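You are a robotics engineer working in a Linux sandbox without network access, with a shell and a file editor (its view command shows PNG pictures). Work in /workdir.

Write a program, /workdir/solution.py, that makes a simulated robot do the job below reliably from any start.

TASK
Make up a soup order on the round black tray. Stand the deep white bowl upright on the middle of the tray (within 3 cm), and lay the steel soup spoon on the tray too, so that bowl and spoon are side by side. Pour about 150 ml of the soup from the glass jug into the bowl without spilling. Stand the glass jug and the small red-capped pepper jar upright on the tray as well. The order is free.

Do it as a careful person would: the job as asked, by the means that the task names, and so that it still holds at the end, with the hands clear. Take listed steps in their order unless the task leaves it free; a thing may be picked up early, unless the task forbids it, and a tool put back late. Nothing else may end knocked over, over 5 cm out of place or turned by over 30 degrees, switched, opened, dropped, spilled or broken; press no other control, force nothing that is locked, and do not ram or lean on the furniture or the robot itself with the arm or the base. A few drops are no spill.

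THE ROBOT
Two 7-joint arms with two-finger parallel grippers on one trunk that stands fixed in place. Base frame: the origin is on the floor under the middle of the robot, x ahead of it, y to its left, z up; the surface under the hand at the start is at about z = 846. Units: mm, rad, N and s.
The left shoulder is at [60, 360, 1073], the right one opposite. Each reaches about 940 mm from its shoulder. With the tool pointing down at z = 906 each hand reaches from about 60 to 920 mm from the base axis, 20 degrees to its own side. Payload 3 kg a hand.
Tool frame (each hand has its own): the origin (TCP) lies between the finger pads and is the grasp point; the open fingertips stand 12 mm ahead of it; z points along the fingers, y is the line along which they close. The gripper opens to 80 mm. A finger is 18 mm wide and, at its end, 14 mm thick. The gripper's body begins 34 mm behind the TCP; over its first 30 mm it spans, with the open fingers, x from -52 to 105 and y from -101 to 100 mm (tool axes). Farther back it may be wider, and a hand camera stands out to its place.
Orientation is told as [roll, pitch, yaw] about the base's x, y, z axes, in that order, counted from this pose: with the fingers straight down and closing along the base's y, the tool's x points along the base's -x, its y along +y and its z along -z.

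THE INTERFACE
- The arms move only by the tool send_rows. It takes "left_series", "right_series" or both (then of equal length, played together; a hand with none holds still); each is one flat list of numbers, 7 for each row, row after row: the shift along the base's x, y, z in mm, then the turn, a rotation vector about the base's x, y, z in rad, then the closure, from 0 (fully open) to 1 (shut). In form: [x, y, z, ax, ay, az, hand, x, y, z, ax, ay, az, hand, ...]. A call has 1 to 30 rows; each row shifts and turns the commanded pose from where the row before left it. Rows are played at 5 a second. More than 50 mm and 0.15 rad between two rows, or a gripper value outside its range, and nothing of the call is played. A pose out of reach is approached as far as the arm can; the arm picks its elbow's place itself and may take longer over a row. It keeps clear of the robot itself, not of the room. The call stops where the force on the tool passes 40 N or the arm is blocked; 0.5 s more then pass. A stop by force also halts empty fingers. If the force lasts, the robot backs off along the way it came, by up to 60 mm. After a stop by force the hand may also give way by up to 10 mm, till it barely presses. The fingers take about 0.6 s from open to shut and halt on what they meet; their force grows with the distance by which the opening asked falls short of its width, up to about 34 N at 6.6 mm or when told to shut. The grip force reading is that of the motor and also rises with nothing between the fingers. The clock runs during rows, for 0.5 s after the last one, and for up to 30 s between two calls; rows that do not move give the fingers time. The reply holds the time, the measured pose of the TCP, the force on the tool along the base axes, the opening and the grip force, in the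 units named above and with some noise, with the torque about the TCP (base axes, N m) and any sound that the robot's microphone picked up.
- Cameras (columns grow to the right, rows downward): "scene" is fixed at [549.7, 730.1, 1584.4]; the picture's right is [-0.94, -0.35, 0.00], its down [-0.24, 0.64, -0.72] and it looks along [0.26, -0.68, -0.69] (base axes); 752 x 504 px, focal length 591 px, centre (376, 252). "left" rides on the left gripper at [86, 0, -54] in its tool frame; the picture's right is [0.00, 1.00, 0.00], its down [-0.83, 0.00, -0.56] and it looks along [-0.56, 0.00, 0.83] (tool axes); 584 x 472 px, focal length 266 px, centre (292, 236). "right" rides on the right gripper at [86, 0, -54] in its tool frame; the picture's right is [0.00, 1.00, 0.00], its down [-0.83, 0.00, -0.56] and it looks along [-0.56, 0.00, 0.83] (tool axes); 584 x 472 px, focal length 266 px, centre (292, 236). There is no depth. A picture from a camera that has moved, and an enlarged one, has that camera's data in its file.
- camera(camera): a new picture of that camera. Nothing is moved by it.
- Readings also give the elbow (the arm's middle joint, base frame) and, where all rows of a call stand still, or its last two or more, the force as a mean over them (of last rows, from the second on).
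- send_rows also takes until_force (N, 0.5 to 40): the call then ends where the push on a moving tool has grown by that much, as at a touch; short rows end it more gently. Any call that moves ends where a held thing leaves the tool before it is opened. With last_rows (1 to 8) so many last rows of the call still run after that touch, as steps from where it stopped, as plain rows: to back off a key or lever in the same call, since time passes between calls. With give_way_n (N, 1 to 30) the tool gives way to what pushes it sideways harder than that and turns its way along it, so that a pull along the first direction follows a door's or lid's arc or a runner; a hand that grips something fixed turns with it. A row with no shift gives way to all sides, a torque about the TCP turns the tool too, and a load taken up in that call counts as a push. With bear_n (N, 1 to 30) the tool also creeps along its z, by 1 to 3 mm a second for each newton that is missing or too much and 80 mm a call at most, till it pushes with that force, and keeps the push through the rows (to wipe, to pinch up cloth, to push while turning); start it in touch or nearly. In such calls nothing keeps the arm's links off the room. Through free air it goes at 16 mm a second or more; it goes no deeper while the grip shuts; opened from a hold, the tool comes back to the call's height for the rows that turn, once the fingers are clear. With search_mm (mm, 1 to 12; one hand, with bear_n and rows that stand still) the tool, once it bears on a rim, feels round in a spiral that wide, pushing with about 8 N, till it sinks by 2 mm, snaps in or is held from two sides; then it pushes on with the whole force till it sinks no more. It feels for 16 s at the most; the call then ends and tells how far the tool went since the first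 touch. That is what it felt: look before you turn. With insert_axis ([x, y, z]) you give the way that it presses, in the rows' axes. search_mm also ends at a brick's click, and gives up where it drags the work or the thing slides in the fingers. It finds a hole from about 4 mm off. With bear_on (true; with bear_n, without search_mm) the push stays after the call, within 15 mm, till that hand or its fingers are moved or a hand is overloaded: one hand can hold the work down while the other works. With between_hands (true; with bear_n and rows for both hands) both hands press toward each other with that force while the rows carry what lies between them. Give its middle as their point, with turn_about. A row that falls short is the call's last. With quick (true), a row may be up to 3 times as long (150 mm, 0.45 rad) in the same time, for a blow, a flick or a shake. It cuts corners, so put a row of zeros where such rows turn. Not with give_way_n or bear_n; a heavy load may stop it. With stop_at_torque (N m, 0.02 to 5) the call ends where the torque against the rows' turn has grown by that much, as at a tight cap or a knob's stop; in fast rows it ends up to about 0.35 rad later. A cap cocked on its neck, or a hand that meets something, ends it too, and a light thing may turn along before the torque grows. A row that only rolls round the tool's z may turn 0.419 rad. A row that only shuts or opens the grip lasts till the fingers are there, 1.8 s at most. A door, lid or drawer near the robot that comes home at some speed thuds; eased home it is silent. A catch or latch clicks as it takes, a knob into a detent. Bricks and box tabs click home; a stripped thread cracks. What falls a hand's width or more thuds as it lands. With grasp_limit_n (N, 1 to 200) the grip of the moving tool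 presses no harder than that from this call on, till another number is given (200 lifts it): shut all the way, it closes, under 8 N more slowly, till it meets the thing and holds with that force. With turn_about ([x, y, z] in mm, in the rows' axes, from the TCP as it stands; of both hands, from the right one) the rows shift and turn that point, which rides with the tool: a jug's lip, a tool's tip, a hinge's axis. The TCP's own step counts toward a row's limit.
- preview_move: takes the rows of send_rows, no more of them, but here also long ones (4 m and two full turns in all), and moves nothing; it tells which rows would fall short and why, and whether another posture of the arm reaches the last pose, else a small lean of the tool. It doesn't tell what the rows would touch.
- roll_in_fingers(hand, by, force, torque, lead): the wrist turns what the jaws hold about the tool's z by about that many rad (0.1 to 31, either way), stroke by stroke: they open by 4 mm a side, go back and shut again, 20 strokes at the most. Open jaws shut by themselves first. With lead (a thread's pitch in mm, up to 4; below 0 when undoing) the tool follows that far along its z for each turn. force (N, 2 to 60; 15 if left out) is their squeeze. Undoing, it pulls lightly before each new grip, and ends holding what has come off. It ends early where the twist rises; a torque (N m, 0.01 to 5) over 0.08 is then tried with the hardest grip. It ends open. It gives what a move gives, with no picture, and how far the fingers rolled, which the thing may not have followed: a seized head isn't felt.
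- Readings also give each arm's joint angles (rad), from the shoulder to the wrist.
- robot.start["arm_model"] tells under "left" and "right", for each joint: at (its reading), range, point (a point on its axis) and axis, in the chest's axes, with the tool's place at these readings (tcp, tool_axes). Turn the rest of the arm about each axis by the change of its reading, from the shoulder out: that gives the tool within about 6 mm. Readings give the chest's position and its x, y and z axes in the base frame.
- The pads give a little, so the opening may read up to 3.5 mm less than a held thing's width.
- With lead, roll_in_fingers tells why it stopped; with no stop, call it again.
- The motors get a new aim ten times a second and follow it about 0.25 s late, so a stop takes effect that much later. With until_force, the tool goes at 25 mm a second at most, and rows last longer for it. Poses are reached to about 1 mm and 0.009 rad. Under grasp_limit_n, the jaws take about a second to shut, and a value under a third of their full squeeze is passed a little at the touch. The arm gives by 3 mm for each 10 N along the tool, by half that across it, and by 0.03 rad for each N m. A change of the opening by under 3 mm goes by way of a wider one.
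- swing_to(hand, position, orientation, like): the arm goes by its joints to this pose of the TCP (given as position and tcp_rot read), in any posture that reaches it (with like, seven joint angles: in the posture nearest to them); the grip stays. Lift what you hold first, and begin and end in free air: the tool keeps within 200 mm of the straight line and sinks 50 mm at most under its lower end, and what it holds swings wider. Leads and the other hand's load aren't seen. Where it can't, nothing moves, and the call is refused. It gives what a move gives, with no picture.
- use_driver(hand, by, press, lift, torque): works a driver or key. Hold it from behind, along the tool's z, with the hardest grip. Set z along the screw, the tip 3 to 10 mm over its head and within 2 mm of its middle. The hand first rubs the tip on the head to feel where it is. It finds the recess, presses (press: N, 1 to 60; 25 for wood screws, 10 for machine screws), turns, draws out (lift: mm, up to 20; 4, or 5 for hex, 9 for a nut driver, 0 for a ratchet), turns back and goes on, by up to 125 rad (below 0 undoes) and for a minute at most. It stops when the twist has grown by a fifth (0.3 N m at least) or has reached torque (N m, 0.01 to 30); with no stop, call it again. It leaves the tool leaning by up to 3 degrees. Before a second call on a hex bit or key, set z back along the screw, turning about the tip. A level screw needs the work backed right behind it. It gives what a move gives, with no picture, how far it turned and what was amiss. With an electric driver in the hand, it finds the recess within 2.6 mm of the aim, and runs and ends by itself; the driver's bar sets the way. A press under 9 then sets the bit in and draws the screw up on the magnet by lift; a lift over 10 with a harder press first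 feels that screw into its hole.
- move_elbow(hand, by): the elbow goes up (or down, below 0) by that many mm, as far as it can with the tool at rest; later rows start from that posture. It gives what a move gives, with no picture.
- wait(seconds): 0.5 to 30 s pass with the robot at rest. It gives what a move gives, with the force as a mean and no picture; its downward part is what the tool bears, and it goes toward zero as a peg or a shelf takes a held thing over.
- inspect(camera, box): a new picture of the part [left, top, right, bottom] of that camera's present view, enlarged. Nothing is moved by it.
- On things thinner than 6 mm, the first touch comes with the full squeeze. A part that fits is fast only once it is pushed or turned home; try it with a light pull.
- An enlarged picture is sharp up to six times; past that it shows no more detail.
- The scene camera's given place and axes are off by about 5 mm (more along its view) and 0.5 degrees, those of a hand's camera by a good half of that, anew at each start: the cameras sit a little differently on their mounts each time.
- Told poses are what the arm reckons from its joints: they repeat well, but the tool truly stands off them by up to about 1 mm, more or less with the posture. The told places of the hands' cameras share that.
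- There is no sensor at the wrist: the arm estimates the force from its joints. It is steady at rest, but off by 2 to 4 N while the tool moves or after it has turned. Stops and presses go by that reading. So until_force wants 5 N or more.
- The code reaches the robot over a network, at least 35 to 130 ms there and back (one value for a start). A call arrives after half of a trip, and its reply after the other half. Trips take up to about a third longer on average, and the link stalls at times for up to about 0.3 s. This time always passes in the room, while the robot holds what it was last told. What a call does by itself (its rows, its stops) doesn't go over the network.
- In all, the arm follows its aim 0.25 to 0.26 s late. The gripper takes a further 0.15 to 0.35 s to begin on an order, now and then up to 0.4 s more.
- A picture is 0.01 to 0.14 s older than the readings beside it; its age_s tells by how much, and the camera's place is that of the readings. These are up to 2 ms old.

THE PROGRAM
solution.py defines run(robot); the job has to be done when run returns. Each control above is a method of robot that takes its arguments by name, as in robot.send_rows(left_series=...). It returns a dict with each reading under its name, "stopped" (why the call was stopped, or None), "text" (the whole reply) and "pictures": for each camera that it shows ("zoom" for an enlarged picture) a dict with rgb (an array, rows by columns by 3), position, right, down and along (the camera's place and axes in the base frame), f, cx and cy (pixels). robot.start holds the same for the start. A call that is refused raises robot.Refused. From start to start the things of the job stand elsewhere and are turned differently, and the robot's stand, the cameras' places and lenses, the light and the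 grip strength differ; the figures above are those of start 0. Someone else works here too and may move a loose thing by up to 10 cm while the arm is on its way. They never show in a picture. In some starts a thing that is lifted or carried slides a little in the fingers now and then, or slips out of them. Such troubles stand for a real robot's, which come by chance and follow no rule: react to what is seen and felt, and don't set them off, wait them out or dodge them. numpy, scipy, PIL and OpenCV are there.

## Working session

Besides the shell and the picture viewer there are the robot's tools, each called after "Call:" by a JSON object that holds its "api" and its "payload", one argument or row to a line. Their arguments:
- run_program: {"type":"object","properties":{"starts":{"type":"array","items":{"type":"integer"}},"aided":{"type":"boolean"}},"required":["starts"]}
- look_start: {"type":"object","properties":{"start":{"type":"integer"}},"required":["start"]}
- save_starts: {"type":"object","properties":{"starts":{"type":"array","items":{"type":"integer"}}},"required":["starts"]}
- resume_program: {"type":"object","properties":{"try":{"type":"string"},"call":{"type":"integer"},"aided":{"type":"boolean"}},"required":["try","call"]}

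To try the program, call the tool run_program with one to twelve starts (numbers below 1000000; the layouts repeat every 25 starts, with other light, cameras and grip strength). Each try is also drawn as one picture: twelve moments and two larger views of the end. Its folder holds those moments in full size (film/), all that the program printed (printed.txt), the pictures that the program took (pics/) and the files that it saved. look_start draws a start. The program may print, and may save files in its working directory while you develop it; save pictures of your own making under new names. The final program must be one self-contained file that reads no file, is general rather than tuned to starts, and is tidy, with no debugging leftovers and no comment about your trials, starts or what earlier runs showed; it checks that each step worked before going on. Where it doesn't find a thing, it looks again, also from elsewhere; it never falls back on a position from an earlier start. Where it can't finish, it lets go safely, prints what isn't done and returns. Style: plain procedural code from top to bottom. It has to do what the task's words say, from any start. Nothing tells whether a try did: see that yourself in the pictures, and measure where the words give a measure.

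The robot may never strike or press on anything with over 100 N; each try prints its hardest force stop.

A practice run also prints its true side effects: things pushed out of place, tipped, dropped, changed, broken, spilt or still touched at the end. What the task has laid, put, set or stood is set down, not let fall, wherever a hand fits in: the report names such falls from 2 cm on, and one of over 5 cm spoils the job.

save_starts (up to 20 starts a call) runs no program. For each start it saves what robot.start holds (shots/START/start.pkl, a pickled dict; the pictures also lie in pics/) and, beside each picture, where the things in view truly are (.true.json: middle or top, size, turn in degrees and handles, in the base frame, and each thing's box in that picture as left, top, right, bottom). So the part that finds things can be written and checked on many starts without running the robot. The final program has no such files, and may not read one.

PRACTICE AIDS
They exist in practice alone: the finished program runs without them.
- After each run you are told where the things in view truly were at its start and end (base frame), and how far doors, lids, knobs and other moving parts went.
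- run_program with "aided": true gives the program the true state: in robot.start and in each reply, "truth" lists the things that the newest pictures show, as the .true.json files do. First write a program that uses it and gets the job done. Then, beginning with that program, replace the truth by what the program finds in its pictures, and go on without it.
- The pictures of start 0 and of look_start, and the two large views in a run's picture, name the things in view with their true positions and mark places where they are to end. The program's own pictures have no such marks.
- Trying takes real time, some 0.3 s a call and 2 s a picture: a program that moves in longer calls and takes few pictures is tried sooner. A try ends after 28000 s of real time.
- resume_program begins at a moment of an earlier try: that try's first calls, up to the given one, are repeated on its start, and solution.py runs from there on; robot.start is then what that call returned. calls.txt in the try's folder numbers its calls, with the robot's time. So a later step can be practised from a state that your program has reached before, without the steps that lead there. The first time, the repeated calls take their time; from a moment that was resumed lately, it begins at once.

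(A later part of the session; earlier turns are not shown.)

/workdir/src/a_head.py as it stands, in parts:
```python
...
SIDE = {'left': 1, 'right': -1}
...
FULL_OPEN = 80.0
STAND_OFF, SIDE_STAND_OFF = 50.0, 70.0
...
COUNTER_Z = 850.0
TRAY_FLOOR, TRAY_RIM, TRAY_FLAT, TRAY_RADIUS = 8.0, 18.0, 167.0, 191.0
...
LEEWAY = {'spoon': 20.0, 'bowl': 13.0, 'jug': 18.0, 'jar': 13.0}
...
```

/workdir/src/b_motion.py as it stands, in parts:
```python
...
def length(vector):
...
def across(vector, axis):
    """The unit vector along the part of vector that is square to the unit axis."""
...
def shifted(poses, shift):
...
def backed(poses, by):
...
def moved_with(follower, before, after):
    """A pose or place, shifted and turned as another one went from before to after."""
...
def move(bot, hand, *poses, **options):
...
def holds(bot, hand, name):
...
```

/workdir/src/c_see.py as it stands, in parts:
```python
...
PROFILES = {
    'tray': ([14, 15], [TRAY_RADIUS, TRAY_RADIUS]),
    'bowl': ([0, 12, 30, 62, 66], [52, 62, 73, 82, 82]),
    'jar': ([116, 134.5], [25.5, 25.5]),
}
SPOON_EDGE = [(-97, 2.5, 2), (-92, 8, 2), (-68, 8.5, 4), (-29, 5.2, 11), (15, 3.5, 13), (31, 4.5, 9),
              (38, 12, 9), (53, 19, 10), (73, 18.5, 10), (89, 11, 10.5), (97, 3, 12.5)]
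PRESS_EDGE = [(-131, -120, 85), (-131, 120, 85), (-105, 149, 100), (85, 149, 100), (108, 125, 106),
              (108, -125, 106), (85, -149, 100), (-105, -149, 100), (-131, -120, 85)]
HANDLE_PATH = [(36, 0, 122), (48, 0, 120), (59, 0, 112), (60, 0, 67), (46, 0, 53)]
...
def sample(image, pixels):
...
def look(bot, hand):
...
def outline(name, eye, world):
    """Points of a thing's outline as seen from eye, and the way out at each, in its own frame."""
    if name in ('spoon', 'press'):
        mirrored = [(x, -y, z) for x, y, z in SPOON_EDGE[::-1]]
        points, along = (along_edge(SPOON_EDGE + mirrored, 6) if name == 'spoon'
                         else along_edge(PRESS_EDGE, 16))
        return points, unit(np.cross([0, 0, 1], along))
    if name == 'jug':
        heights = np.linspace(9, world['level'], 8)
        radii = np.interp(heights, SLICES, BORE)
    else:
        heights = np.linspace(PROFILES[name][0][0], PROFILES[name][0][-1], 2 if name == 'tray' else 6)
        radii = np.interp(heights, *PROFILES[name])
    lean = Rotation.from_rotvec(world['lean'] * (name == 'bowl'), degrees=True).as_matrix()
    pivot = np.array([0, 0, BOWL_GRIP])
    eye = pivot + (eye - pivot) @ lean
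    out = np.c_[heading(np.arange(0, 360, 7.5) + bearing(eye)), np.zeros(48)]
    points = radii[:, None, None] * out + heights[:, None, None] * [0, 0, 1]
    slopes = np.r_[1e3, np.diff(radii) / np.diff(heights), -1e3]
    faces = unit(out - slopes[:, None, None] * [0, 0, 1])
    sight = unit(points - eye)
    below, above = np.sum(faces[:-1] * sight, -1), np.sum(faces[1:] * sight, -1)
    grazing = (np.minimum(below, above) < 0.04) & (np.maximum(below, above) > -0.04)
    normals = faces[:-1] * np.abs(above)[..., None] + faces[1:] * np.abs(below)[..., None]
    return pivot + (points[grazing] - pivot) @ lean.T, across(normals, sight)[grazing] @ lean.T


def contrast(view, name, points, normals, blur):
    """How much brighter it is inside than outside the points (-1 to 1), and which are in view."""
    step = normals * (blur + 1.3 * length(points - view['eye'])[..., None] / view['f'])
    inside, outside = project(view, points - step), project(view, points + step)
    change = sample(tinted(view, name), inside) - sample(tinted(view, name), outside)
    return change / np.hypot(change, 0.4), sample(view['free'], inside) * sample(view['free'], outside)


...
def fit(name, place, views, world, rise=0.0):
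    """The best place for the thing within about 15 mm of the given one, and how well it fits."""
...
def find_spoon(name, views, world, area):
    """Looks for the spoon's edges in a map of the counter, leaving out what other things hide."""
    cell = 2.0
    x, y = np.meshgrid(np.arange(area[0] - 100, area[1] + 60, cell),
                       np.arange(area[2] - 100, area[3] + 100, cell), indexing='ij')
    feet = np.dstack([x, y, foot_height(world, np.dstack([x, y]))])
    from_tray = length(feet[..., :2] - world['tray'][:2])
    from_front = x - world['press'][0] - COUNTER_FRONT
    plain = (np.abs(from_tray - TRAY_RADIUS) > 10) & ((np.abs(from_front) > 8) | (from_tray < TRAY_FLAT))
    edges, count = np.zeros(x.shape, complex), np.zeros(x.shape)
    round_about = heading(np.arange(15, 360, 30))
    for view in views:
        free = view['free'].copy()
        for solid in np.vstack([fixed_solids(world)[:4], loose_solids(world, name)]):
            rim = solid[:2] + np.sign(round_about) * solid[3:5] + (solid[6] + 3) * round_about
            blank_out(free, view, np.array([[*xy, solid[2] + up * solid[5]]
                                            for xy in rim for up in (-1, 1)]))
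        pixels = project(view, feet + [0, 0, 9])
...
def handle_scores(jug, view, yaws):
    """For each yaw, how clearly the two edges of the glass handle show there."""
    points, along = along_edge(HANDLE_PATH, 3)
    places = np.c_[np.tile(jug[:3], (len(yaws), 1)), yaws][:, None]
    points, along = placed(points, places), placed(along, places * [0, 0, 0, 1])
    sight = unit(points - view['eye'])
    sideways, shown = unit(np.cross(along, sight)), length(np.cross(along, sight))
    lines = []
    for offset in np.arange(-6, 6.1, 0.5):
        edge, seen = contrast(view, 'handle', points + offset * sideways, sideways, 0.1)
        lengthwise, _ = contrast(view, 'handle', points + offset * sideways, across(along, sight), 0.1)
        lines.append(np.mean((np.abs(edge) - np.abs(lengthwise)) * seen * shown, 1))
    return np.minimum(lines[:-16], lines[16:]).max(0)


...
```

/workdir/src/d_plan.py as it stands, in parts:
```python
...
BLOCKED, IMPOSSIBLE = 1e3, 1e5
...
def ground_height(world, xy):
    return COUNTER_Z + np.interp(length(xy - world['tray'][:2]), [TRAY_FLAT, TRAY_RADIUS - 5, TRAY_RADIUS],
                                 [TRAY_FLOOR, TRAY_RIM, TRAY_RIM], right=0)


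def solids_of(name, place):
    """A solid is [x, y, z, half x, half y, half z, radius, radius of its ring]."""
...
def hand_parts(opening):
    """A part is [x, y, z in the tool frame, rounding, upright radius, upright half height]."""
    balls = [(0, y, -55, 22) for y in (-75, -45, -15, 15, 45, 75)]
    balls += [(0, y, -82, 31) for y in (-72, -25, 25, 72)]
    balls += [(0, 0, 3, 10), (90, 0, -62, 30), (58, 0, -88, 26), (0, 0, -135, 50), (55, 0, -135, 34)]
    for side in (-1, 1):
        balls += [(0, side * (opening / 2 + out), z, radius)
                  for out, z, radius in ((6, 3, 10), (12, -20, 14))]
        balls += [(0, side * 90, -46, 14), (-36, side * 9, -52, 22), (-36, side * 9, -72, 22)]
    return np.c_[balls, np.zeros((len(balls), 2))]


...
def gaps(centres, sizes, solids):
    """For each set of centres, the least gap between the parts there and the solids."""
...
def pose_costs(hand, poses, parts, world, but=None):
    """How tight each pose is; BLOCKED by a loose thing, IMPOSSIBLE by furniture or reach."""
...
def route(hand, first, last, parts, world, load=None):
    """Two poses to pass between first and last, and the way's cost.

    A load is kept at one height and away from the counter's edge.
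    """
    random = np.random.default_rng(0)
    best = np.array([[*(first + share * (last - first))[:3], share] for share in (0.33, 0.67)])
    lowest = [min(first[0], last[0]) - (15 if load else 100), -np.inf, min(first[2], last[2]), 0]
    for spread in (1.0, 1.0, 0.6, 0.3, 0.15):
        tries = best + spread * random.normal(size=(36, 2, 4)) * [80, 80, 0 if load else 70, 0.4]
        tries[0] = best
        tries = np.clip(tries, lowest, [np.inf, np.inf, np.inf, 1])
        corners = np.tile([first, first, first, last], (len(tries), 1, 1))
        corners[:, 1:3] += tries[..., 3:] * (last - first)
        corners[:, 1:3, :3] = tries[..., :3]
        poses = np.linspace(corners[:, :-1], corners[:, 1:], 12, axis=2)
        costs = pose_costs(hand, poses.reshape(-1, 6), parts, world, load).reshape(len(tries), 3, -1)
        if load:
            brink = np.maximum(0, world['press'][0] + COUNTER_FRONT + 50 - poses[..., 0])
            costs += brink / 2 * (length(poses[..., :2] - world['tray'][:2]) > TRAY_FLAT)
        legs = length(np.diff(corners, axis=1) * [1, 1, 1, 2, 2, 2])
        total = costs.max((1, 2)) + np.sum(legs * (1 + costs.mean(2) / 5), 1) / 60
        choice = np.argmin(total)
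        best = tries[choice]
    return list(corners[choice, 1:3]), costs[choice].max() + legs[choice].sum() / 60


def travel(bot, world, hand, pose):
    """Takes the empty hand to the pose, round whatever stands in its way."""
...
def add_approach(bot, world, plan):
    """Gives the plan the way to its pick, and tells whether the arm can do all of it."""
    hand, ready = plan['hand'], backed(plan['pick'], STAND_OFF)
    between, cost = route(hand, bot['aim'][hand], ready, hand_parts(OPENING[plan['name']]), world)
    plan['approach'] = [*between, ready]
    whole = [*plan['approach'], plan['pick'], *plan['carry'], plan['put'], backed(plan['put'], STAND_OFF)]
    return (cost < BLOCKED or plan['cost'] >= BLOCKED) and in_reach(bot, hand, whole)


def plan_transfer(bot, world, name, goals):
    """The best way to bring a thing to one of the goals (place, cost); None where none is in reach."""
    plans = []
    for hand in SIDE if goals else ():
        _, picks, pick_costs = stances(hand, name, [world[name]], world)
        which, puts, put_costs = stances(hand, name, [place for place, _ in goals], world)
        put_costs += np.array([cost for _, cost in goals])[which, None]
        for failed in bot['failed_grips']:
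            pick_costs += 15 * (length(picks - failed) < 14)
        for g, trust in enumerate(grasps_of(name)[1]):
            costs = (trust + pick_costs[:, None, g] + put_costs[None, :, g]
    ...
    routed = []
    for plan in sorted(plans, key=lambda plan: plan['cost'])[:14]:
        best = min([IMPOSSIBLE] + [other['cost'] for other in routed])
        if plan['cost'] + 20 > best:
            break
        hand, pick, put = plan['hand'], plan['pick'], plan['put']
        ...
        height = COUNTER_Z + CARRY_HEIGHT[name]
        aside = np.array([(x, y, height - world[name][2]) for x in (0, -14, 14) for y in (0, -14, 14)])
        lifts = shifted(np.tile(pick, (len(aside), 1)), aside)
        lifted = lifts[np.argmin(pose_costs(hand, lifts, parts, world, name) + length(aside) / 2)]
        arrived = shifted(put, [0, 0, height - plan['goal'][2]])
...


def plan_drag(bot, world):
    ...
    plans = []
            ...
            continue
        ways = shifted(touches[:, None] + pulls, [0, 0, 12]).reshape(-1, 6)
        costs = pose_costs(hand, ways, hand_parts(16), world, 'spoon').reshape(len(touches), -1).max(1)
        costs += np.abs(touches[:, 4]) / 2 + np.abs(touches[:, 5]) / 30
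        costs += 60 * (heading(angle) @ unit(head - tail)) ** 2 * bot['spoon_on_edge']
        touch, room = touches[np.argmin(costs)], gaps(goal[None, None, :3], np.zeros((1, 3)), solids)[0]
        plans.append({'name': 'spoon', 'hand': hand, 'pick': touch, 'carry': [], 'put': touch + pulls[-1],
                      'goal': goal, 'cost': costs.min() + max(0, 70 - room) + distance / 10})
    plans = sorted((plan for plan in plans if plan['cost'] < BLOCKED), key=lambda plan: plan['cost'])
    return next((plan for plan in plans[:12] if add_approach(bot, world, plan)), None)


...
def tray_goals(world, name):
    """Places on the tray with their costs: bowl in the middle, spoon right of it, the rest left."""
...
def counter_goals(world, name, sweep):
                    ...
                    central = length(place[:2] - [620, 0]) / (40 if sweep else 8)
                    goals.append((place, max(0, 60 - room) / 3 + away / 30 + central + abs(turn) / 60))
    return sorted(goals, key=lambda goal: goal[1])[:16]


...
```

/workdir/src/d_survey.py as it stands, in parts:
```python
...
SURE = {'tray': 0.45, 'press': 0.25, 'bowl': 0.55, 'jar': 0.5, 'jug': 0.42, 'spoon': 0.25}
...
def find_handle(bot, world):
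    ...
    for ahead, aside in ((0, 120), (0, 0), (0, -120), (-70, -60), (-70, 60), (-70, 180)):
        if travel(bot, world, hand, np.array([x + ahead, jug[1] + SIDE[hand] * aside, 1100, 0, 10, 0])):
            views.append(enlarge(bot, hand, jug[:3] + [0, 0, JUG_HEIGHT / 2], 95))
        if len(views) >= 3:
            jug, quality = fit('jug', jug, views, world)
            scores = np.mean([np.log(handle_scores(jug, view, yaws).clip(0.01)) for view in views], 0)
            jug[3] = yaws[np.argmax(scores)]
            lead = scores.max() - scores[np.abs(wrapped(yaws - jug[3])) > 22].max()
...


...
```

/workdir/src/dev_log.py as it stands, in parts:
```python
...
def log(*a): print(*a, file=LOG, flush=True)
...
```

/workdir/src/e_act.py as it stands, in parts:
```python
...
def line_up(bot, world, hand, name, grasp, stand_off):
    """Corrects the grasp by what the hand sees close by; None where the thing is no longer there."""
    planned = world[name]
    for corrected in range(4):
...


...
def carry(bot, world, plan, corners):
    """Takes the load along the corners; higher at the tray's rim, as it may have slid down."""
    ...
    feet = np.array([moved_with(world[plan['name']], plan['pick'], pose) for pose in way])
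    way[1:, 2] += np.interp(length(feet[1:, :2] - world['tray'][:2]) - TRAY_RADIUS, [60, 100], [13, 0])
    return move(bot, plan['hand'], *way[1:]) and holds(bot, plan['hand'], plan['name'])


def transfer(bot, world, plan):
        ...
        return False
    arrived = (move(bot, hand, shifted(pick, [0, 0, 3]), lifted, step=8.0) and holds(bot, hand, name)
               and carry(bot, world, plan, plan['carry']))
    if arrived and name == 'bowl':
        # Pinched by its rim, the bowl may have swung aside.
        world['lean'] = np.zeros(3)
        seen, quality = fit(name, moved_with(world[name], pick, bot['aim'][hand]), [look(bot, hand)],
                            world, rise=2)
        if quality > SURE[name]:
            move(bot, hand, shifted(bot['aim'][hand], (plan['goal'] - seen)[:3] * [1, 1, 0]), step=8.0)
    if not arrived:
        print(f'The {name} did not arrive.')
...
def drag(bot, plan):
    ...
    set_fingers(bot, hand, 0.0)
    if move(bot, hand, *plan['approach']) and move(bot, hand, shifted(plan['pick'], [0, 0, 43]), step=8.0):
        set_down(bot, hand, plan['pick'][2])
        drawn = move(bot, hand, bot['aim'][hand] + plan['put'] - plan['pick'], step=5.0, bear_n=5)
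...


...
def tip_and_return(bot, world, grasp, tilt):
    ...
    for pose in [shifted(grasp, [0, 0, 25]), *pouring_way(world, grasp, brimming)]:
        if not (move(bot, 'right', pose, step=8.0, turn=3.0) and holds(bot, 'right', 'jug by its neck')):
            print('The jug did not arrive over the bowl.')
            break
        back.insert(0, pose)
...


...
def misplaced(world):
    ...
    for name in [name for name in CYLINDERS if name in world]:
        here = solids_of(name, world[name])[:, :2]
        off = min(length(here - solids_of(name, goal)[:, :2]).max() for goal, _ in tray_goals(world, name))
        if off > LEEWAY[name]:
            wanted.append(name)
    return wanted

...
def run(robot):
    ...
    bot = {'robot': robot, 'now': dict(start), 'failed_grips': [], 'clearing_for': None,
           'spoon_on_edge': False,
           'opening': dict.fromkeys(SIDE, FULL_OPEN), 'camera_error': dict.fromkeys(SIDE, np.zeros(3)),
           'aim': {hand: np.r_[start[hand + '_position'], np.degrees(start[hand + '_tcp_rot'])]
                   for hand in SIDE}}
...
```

```bash
cd /workdir && ls runs | tail -30; ls runs/023_start106 runs/023_start106/film; cat runs/023_start106/printed.txt; python wid.py 023 pour | head -60; cat rep.py; cat src/dev_log.py
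```

```text
019_start23
019_start7
019_start9
020_start121
020_start88
020_start89
020_start90
020_start91
020_start92
020_start93
020_start94
020_start95
020_start97
020_start98
020_start99
021_start88
021_start95
022_start88
023_start100
023_start101
023_start102
023_start103
023_start104
023_start105
023_start106
023_start107
023_start108
023_start109
023_start110
023_start111
runs/023_start106:
calls.txt
film
film.png
log.txt
pics
printed.txt
solution.py

runs/023_start106/film:
00_0s.png
01_30s.png
02_49s.png
03_75s.png
04_95s.png
05_119s.png
06_144s.png
07_185s.png
08_220s.png
09_280s.png
10_334s.png
11_377s.png
The jug did not arrive over the bowl.
Poured: 154 ml.
The order is made up.
pour
  023_100 [969, 0, 0] 62.5 62.5 62.5 62.5 62.5 62.5 62.5 62.3 62.3 62.3 62.3 dz0.0 
  023_101 [969, 0, 0] 62.4 62.4 62.4 62.4 62.4 62.4 62.4 62.4 62.4 62.4 62.4 dz0.1 
  023_102 [969, 0, 0] 62.5 62.5 62.5 62.5 62.5 62.5 62.5 62.5 62.5 62.5 62.5 dz0.4 
  023_103 [969, 0, 0] 62.8 62.8 62.2 62.0 62.0 62.0 62.0 62.0 62.0 62.0 62.0 dz2.4 
  023_104 [969, 0, 0] 62.7 62.7 62.7 62.7 62.7 62.7 62.7 62.7 62.7 62.7 62.7 dz0.2 
  023_105 [969, 0, 0] 62.5 62.5 62.5 62.5 62.5 62.5 62.5 62.5 62.5 62.5 62.5 dz0.4 
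  023_106 [969, 0, 0] 62.8 65.5 65.5 dz19.4 
  023_106 [969, 0, 0] 62.8 62.8 62.8 62.8 62.8 62.8 62.8 62.4 62.4 62.4 62.4 dz0.3 
  023_107 [969, 0, 0] 62.8 62.8 62.8 62.8 62.8 62.8 62.8 62.7 62.7 62.7 62.7 dz0.4 
  023_108 [969, 0, 0] 62.5 62.5 62.5 62.5 62.5 62.5 62.5 62.5 62.5 62.5 62.5 dz0.2 
  023_109 [969, 0, 0] 62.6 62.6 62.6 62.6 62.6 62.6 62.6 62.6 62.6 62.6 62.6 dz0.1 
  023_110 [969, 0, 0] 63.0 63.0 63.0 63.0 63.0 63.0 63.0 62.6 62.6 62.6 62.6 dz0.0 
  023_111 [969, 0, 0] 62.8 62.8 62.8 62.8 62.8 62.8 62.8 62.8 62.8 62.8 62.4 dz-0.1 
import sys,glob,re,numpy as np
for d in sorted(glob.glob('/workdir/runs/%s_*'%sys.argv[1]),key=lambda d:int(d.split('start')[-1])):
    L=open(d+'/log.txt').read(); q={}
    for m in re.finditer(r'# (find_[rbs]\w+ (\w+)|(xx)|fit line_up (\w+)) .* q(-?[\d.]+)',L):
        k=m[2] or m[3] or 'c'+m[4]; q[k]=min(q.get(k,9),float(m[5]))
    steps=re.findall(r"# next_plan \[.*?\] (\w+) (\w)\w+ c(\d+)",L)
    print(d.split('start')[-1],' '.join(a+b.upper()+c for a,b,c in steps),'|',' '.join('%s%d'%(k,v*100) for k,v in q.items()),'|',re.findall(r'(\d+)ml',L),[x[:40] for x in re.findall(r'# (\w+ FAILED.*)',L)],re.findall(r"\['(.*?(?:sound|heard).*?)'\]",L))


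# ---- dev
import pickle, time
np.set_printoptions(precision=1, suppress=True, linewidth=200)
NAMES = {'round serving tray': 'tray', 'deep bowl': 'bowl', 'soup spoon': 'spoon', 'small glass jug': 'jug', 'spice jar': 'jar'}
TR = {}; OUT = {}; LOG = open('log.txt', 'w')
def log(*a): print(*a, file=LOG, flush=True)
def tplace(k):
    t = TR[k]; p = np.array([*t['centre'][:2], t['foot_top_z'][0], t['yaw'] if k in ('spoon', 'jug') else 0.])
    if k == 'jug': p[:2] -= 11 * heading(p[3])
    return p
def err(k, p):
    if k not in TR: return ''
    d = p - tplace(k); d[3] = wrapped(d[3]); return f'err{d}'
def feed(r):
    s = ''
    for t in r.get('truth') or []:
        k = NAMES.get(t['name'])
        if k:
            if k in TR and (length(np.subtract(t['centre'], TR[k]['centre'])) > 1.5 or abs(t['tilt'] - TR[k]['tilt']) > 1): s += f" {k}{t['centre']} y{t['yaw']} t{t['tilt']} f{t['foot_top_z'][0]}"
            TR[k] = t
    return s
_call = call
def call(bot, control, **a):
    r = _call(bot, control, **a); n = bot['now']
    hs = [h for h in SIDE if h + '_series' in a or a.get('hand') == h]
    log(n['t'], control, *[f"{h[0]} {n[h+'_position']} aim{bot['aim'][h][3:]} w{n[h+'_gripper_width']} F{n[h+'_force']} M{n[h+'_moment']} q{np.round(n[h+'_joint angles'],1)}" for h in hs], (r['stopped'] or '')[:110], [l for l in r['text'].split('\n') if 'sound' in l or 'heard' in l], feed(r))
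    return r
def wrap(fn, show):
    inner = globals()[fn]
    def outer(*a, **k):
        r = inner(*a, **k); s = show(r, *a, **k)
        if s: log('#', fn, s)
        return r
    globals()[fn] = outer
import sys
for f_ in ('find_round', 'find_bowl', 'find_spoon'): wrap(f_, lambda r, name, *a: f'{name} {r[0]} q{r[1]:.2f} {err(name, r[0])}')
wrap('fit', lambda r, name, place, *a, **k: sys._getframe(2).f_code.co_name in ('line_up', 'transfer', 'find_handle') and f'{sys._getframe(2).f_code.co_name} {name} {r[0]} d{r[0] - place} q{r[1]:.2f} {err(name, r[0])}')
wrap('find_handle', lambda r, bot, w: f'{r} {w["jug"]} {err("jug", w["jug"])}')
wrap('surface_level', lambda r, *a: f'{r[0]} {soup_volume(r[0]):.0f}ml q{r[1]:.2f}')
wrap('next_plan', lambda r, bot, w, wanted: f'{wanted} ' + (f"{r['name']} {r['hand']} c{r['cost']:.0f} {r['pick']} {r['goal']} {'' if r['carry'] else 'DRAG'}" if r else 'None'))
wrap('travel', lambda r, bot, w, h, p: not r and f'FAILED {h} {p}')
wrap('in_reach', lambda r, bot, h, c: not r and f'FAILED {h} {np.array(c).astype(int).tolist()}')
wrap('swing', lambda r, bot, h, p, j: not r and f'FAILED {h} {p}')
wrap('pour', lambda r, bot, w, t: f'{r} tilt {t:.1f}')
wrap('camera_error', lambda r, v: f'{r}')
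```

View /workdir/runs/023_start106/film.png

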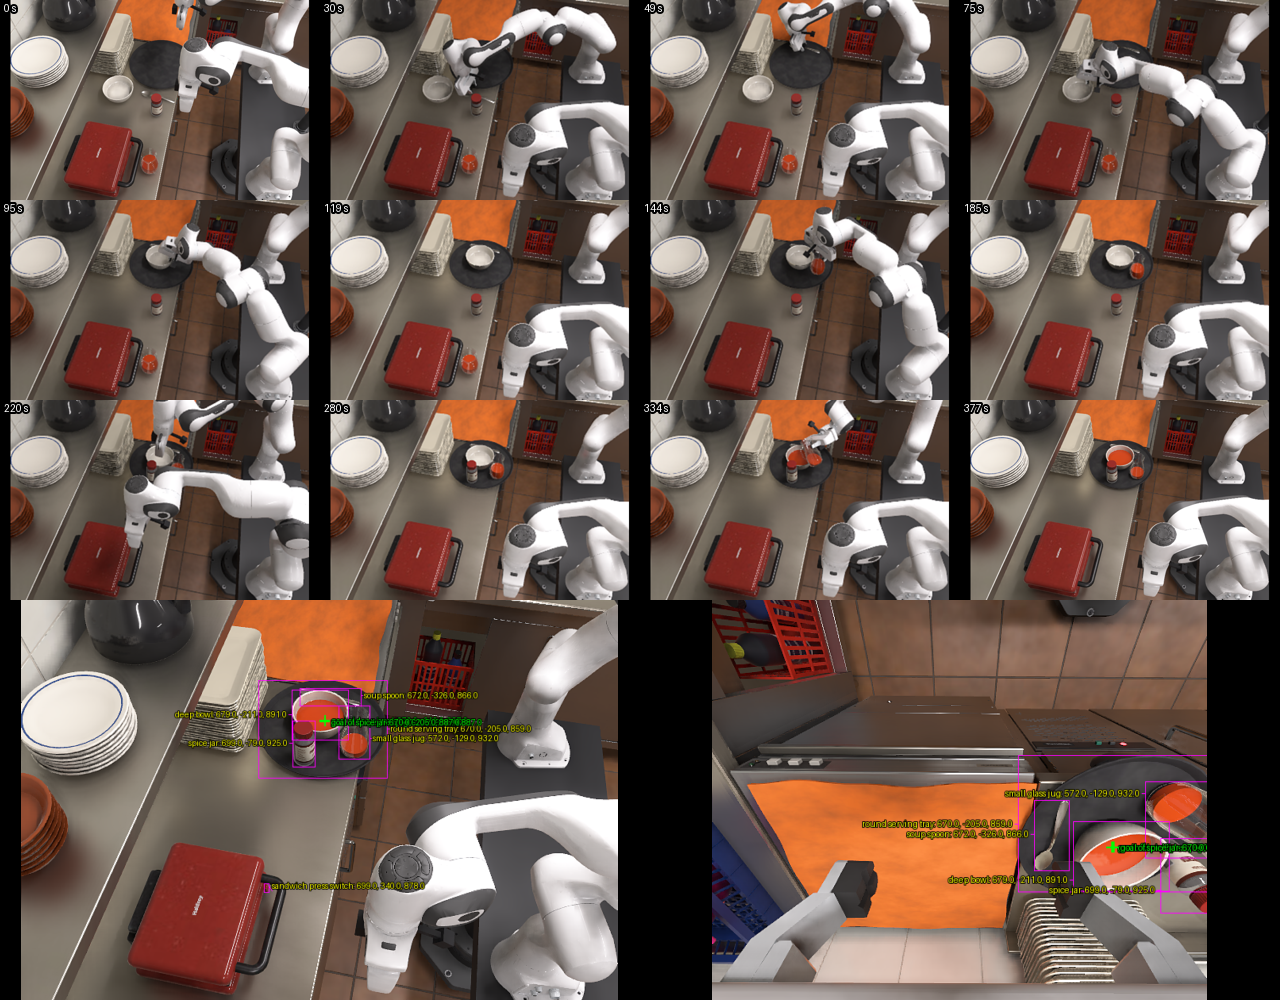

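```bash
cd /workdir && awk 'length>100 {print FILENAME": "FNR": "length}' src/a_head.py src/b_motion.py src/c_see.py src/d_plan.py src/d_survey.py src/e_act.py; cat vol.py | head -40
```

```text
src/c_see.py: 11: 101
src/c_see.py: 103: 102
src/c_see.py: 124: 103
src/c_see.py: 225: 105
src/c_see.py: 266: 103
src/d_plan.py: 13: 107
src/d_plan.py: 41: 101
src/d_plan.py: 126: 101
src/d_plan.py: 201: 106
src/d_plan.py: 206: 103
src/d_plan.py: 230: 103
src/d_plan.py: 258: 103
src/d_plan.py: 261: 104
src/d_plan.py: 262: 106
src/d_plan.py: 264: 101
src/d_plan.py: 313: 103
src/d_survey.py: 43: 104
src/d_survey.py: 47: 102
src/e_act.py: 6: 101
src/e_act.py: 55: 103
src/e_act.py: 68: 101
src/e_act.py: 73: 101
src/e_act.py: 76: 103
src/e_act.py: 94: 107
src/e_act.py: 155: 105
src/e_act.py: 197: 107
src/e_act.py: 241: 103
import numpy as np
Z=np.arange(8,148,.25)+.125; r=np.interp(Z,[0,10,48,109,148],[33,36.5,39,27.3,30.7])
def kept(t):
    t=np.radians(t); s=np.clip((30.7-(148-Z)/np.tan(t))/r,-1,1)
    return (r*r*(np.arccos(s)-s*np.sqrt(1-s*s))).sum()*.25/1000
def level(h): return (np.pi*r*r*(Z<h)).sum()*.25/1000
if __name__=='__main__':
    print([(t,round(kept(t))) for t in range(58,92,2)]); print([(h,round(level(h))) for h in (25,30,31,35,60,64.5,66)])
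```

```bash
cd /workdir && rm -rf src_bak2 && cp -r src src_bak2 && cat > /tmp/tidy.py <<'EOF'
def sub(f, pairs):
    s = open(f).read()
    for a, b in pairs:
        assert s.count(a) == 1, (f, a, s.count(a))
        s = s.replace(a, b)
    open(f, 'w').write(s)

sub('src/c_see.py', [
("""SPOON_EDGE = [(-97, 2.5, 2), (-92, 8, 2), (-68, 8.5, 4), (-29, 5.2, 11), (15, 3.5, 13), (31, 4.5, 9),
              (38, 12, 9), (53, 19, 10), (73, 18.5, 10), (89, 11, 10.5), (97, 3, 12.5)]
""", """SPOON_EDGE = [(-97, 2.5, 2), (-92, 8, 2), (-68, 8.5, 4), (-29, 5.2, 11),
              (15, 3.5, 13), (31, 4.5, 9), (38, 12, 9), (53, 19, 10),
              (73, 18.5, 10), (89, 11, 10.5), (97, 3, 12.5)]
"""),
("""        heights = np.linspace(PROFILES[name][0][0], PROFILES[name][0][-1], 2 if name == 'tray' else 6)
""", """        lowest, *_, highest = PROFILES[name][0]
        heights = np.linspace(lowest, highest, 2 if name == 'tray' else 6)
"""),
("""    return change / np.hypot(change, 0.4), sample(view['free'], inside) * sample(view['free'], outside)
""", """    seen = sample(view['free'], inside) * sample(view['free'], outside)
    return change / np.hypot(change, 0.4), seen
"""),
("""    plain = (np.abs(from_tray - TRAY_RADIUS) > 10) & ((np.abs(from_front) > 8) | (from_tray < TRAY_FLAT))
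""", """    plain = np.abs(from_tray - TRAY_RADIUS) > 10
    plain &= (np.abs(from_front) > 8) | (from_tray < TRAY_FLAT)
"""),
("""        edge, seen = contrast(view, 'handle', points + offset * sideways, sideways, 0.1)
        lengthwise, _ = contrast(view, 'handle', points + offset * sideways, across(along, sight), 0.1)
""", """        line = points + offset * sideways
        edge, seen = contrast(view, 'handle', line, sideways, 0.1)
        lengthwise, _ = contrast(view, 'handle', line, across(along, sight), 0.1)
"""),
])
sub('src/d_plan.py', [
("""    return COUNTER_Z + np.interp(length(xy - world['tray'][:2]), [TRAY_FLAT, TRAY_RADIUS - 5, TRAY_RADIUS],
                                 [TRAY_FLOOR, TRAY_RIM, TRAY_RIM], right=0)
""", """    radii, heights = [TRAY_FLAT, TRAY_RADIUS - 5, TRAY_RADIUS], [TRAY_FLOOR, TRAY_RIM, TRAY_RIM]
    return COUNTER_Z + np.interp(length(xy - world['tray'][:2]), radii, heights, right=0)
"""),
("""    balls += [(0, 0, 3, 10), (90, 0, -62, 30), (58, 0, -88, 26), (0, 0, -135, 50), (55, 0, -135, 34)]
""", """    balls += [(0, 0, 3, 10), (90, 0, -62, 30), (58, 0, -88, 26)]
    balls += [(0, 0, -135, 50), (55, 0, -135, 34)]
"""),
("""        costs = pose_costs(hand, poses.reshape(-1, 6), parts, world, load).reshape(len(tries), 3, -1)
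""", """        costs = pose_costs(hand, poses.reshape(-1, 6), parts, world, load).reshape(poses.shape[:3])
"""),
("""    whole = [*plan['approach'], plan['pick'], *plan['carry'], plan['put'], backed(plan['put'], STAND_OFF)]
""", """    whole = [*plan['approach'], plan['pick'], *plan['carry'],
             plan['put'], backed(plan['put'], STAND_OFF)]
"""),
('''    """The best way to bring a thing to one of the goals (place, cost); None where none is in reach."""
''', '''    """The best way to bring a thing to one of the goals (place, cost); None where out of reach."""
'''),
("""        aside = np.array([(x, y, height - world[name][2]) for x in (0, -14, 14) for y in (0, -14, 14)])
""", """        aside = np.array([(x, y, height - world[name][2])
                          for x in (0, -14, 14) for y in (0, -14, 14)])
"""),
("""        ways = shifted(touches[:, None] + pulls, [0, 0, 12]).reshape(-1, 6)
        costs = pose_costs(hand, ways, hand_parts(16), world, 'spoon').reshape(len(touches), -1).max(1)
""", """        ways = shifted(touches[:, None] + pulls, [0, 0, 12])
        costs = pose_costs(hand, ways.reshape(-1, 6), hand_parts(16), world, 'spoon')
        costs = costs.reshape(ways.shape[:2]).max(1)
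"""),
("""        touch, room = touches[np.argmin(costs)], gaps(goal[None, None, :3], np.zeros((1, 3)), solids)[0]
        plans.append({'name': 'spoon', 'hand': hand, 'pick': touch, 'carry': [], 'put': touch + pulls[-1],
                      'goal': goal, 'cost': costs.min() + max(0, 70 - room) + distance / 10})
    plans = sorted((plan for plan in plans if plan['cost'] < BLOCKED), key=lambda plan: plan['cost'])
    return next((plan for plan in plans[:12] if add_approach(bot, world, plan)), None)
""", """        touch = touches[np.argmin(costs)]
        room = gaps(goal[None, None, :3], np.zeros((1, 3)), solids)[0]
        plans.append({'name': 'spoon', 'hand': hand, 'pick': touch, 'carry': [],
                      'put': touch + pulls[-1], 'goal': goal,
                      'cost': costs.min() + max(0, 70 - room) + distance / 10})
    for plan in sorted(plans, key=lambda plan: plan['cost'])[:12]:
        if plan['cost'] < BLOCKED and add_approach(bot, world, plan):
            return plan
    return None
"""),
("""                    goals.append((place, max(0, 60 - room) / 3 + away / 30 + central + abs(turn) / 60))
""", """                    cost = max(0, 60 - room) / 3 + away / 30 + central + abs(turn) / 60
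                    goals.append((place, cost))
"""),
])
sub('src/d_survey.py', [
("""        if travel(bot, world, hand, np.array([x + ahead, jug[1] + SIDE[hand] * aside, 1100, 0, 10, 0])):
""", """        viewpoint = np.array([x + ahead, jug[1] + SIDE[hand] * aside, 1100, 0, 10, 0])
        if travel(bot, world, hand, viewpoint):
"""),
("""            scores = np.mean([np.log(handle_scores(jug, view, yaws).clip(0.01)) for view in views], 0)
""", """            scores = np.log([handle_scores(jug, view, yaws).clip(0.01) for view in views]).mean(0)
"""),
])
sub('src/e_act.py', [
('''    """Corrects the grasp by what the hand sees close by; None where the thing is no longer there."""
''', '''    """Corrects the grasp by what the hand sees close by; None where the thing has gone."""
'''),
("""    way[1:, 2] += np.interp(length(feet[1:, :2] - world['tray'][:2]) - TRAY_RADIUS, [60, 100], [13, 0])
""", """    from_rim = length(feet[1:, :2] - world['tray'][:2]) - TRAY_RADIUS
    way[1:, 2] += np.interp(from_rim, [60, 100], [13, 0])
"""),
("""    arrived = (move(bot, hand, shifted(pick, [0, 0, 3]), lifted, step=8.0) and holds(bot, hand, name)
               and carry(bot, world, plan, plan['carry']))
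""", """    arrived = (move(bot, hand, shifted(pick, [0, 0, 3]), lifted, step=8.0)
               and holds(bot, hand, name) and carry(bot, world, plan, plan['carry']))
"""),
("""        seen, quality = fit(name, moved_with(world[name], pick, bot['aim'][hand]), [look(bot, hand)],
                            world, rise=2)
        if quality > SURE[name]:
            move(bot, hand, shifted(bot['aim'][hand], (plan['goal'] - seen)[:3] * [1, 1, 0]), step=8.0)
""", """        expected = moved_with(world[name], pick, bot['aim'][hand])
        seen, quality = fit(name, expected, [look(bot, hand)], world, rise=2)
        if quality > SURE[name]:
            to_goal = (plan['goal'] - seen)[:3] * [1, 1, 0]
            move(bot, hand, shifted(bot['aim'][hand], to_goal), step=8.0)
"""),
("""    if move(bot, hand, *plan['approach']) and move(bot, hand, shifted(plan['pick'], [0, 0, 43]), step=8.0):
""", """    above = shifted(plan['pick'], [0, 0, 43])
    if move(bot, hand, *plan['approach']) and move(bot, hand, above, step=8.0):
"""),
("""        if not (move(bot, 'right', pose, step=8.0, turn=3.0) and holds(bot, 'right', 'jug by its neck')):
""", """        if not (move(bot, 'right', pose, step=8.0, turn=3.0)
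                and holds(bot, 'right', 'jug by its neck')):
"""),
("""        here = solids_of(name, world[name])[:, :2]
        off = min(length(here - solids_of(name, goal)[:, :2]).max() for goal, _ in tray_goals(world, name))
        if off > LEEWAY[name]:
""", """        here = solids_of(name, world[name])[:, :2]
        goals = [solids_of(name, goal)[:, :2] for goal, _ in tray_goals(world, name)]
        if min(length(here - goal).max() for goal in goals) > LEEWAY[name]:
"""),
("""           'spoon_on_edge': False,
           'opening': dict.fromkeys(SIDE, FULL_OPEN), 'camera_error': dict.fromkeys(SIDE, np.zeros(3)),
""", """           'spoon_on_edge': False, 'opening': dict.fromkeys(SIDE, FULL_OPEN),
           'camera_error': dict.fromkeys(SIDE, np.zeros(3)),
"""),
])
EOF
python /tmp/tidy.py && sh build.sh dev && python undef.py; awk 'length>100 {print FILENAME": "FNR": "length}' src/a_head.py src/b_motion.py src/c_see.py src/d_plan.py src/d_survey.py src/e_act.py; timeout 500 python tplan.py 0 7 13 2>&1 | tail -20
```

```text
1252 solution.py
unused step move_hands
unused turn move_hands
unused part move_hands
unused half make_view
unused side make_view
unused span climb
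unused place solids_of
unused world loose_solids
unused but loose_solids
unused opening hand_parts
unused jug tray_goals
unused waits_for next_plan
unused a lambda
unused a lambda
unused k lambda
unused bot lambda
unused a lambda
unused bot lambda
unused w lambda
unused bot lambda
unused w lambda
unused bot lambda
unused bot lambda
unused j lambda
unused bot lambda
unused w lambda
unused v lambda
unused globals {'OUT', 'time', 'run', 'pickle'}
long lines 7 293
0 3s  | spoon r c22 [0, -15, 40]>0 | bowl l c5 [-20, 0, 15]>15 | jug l c23 [0, 0, 68]>-121 | jar l c32 [0, -50, -15]>-90 POUR [0, -6, 6, -12, 12, 18, 24] LV 9
7 3s  | spoon r c17 [0, 0, 70]>0 | bowl r c6 [20, 0, -45]>-30 | jug l c19 [0, 0, -63]>49 | jar l c8 [0, -20, -30]>-30 POUR [0, 6, -6, 12, -12, 18, 24] LV 10
13 3s  | spoon r c20 [0, 0, 30]>180 | bowl l c5 [-20, 0, 15]>15 | jug l c16 [0, 0, 67]>58 | jar l c18 [0, -35, 0]>-75 POUR [0, -6, 6, -12, 12, 18, 24] LV 9
```

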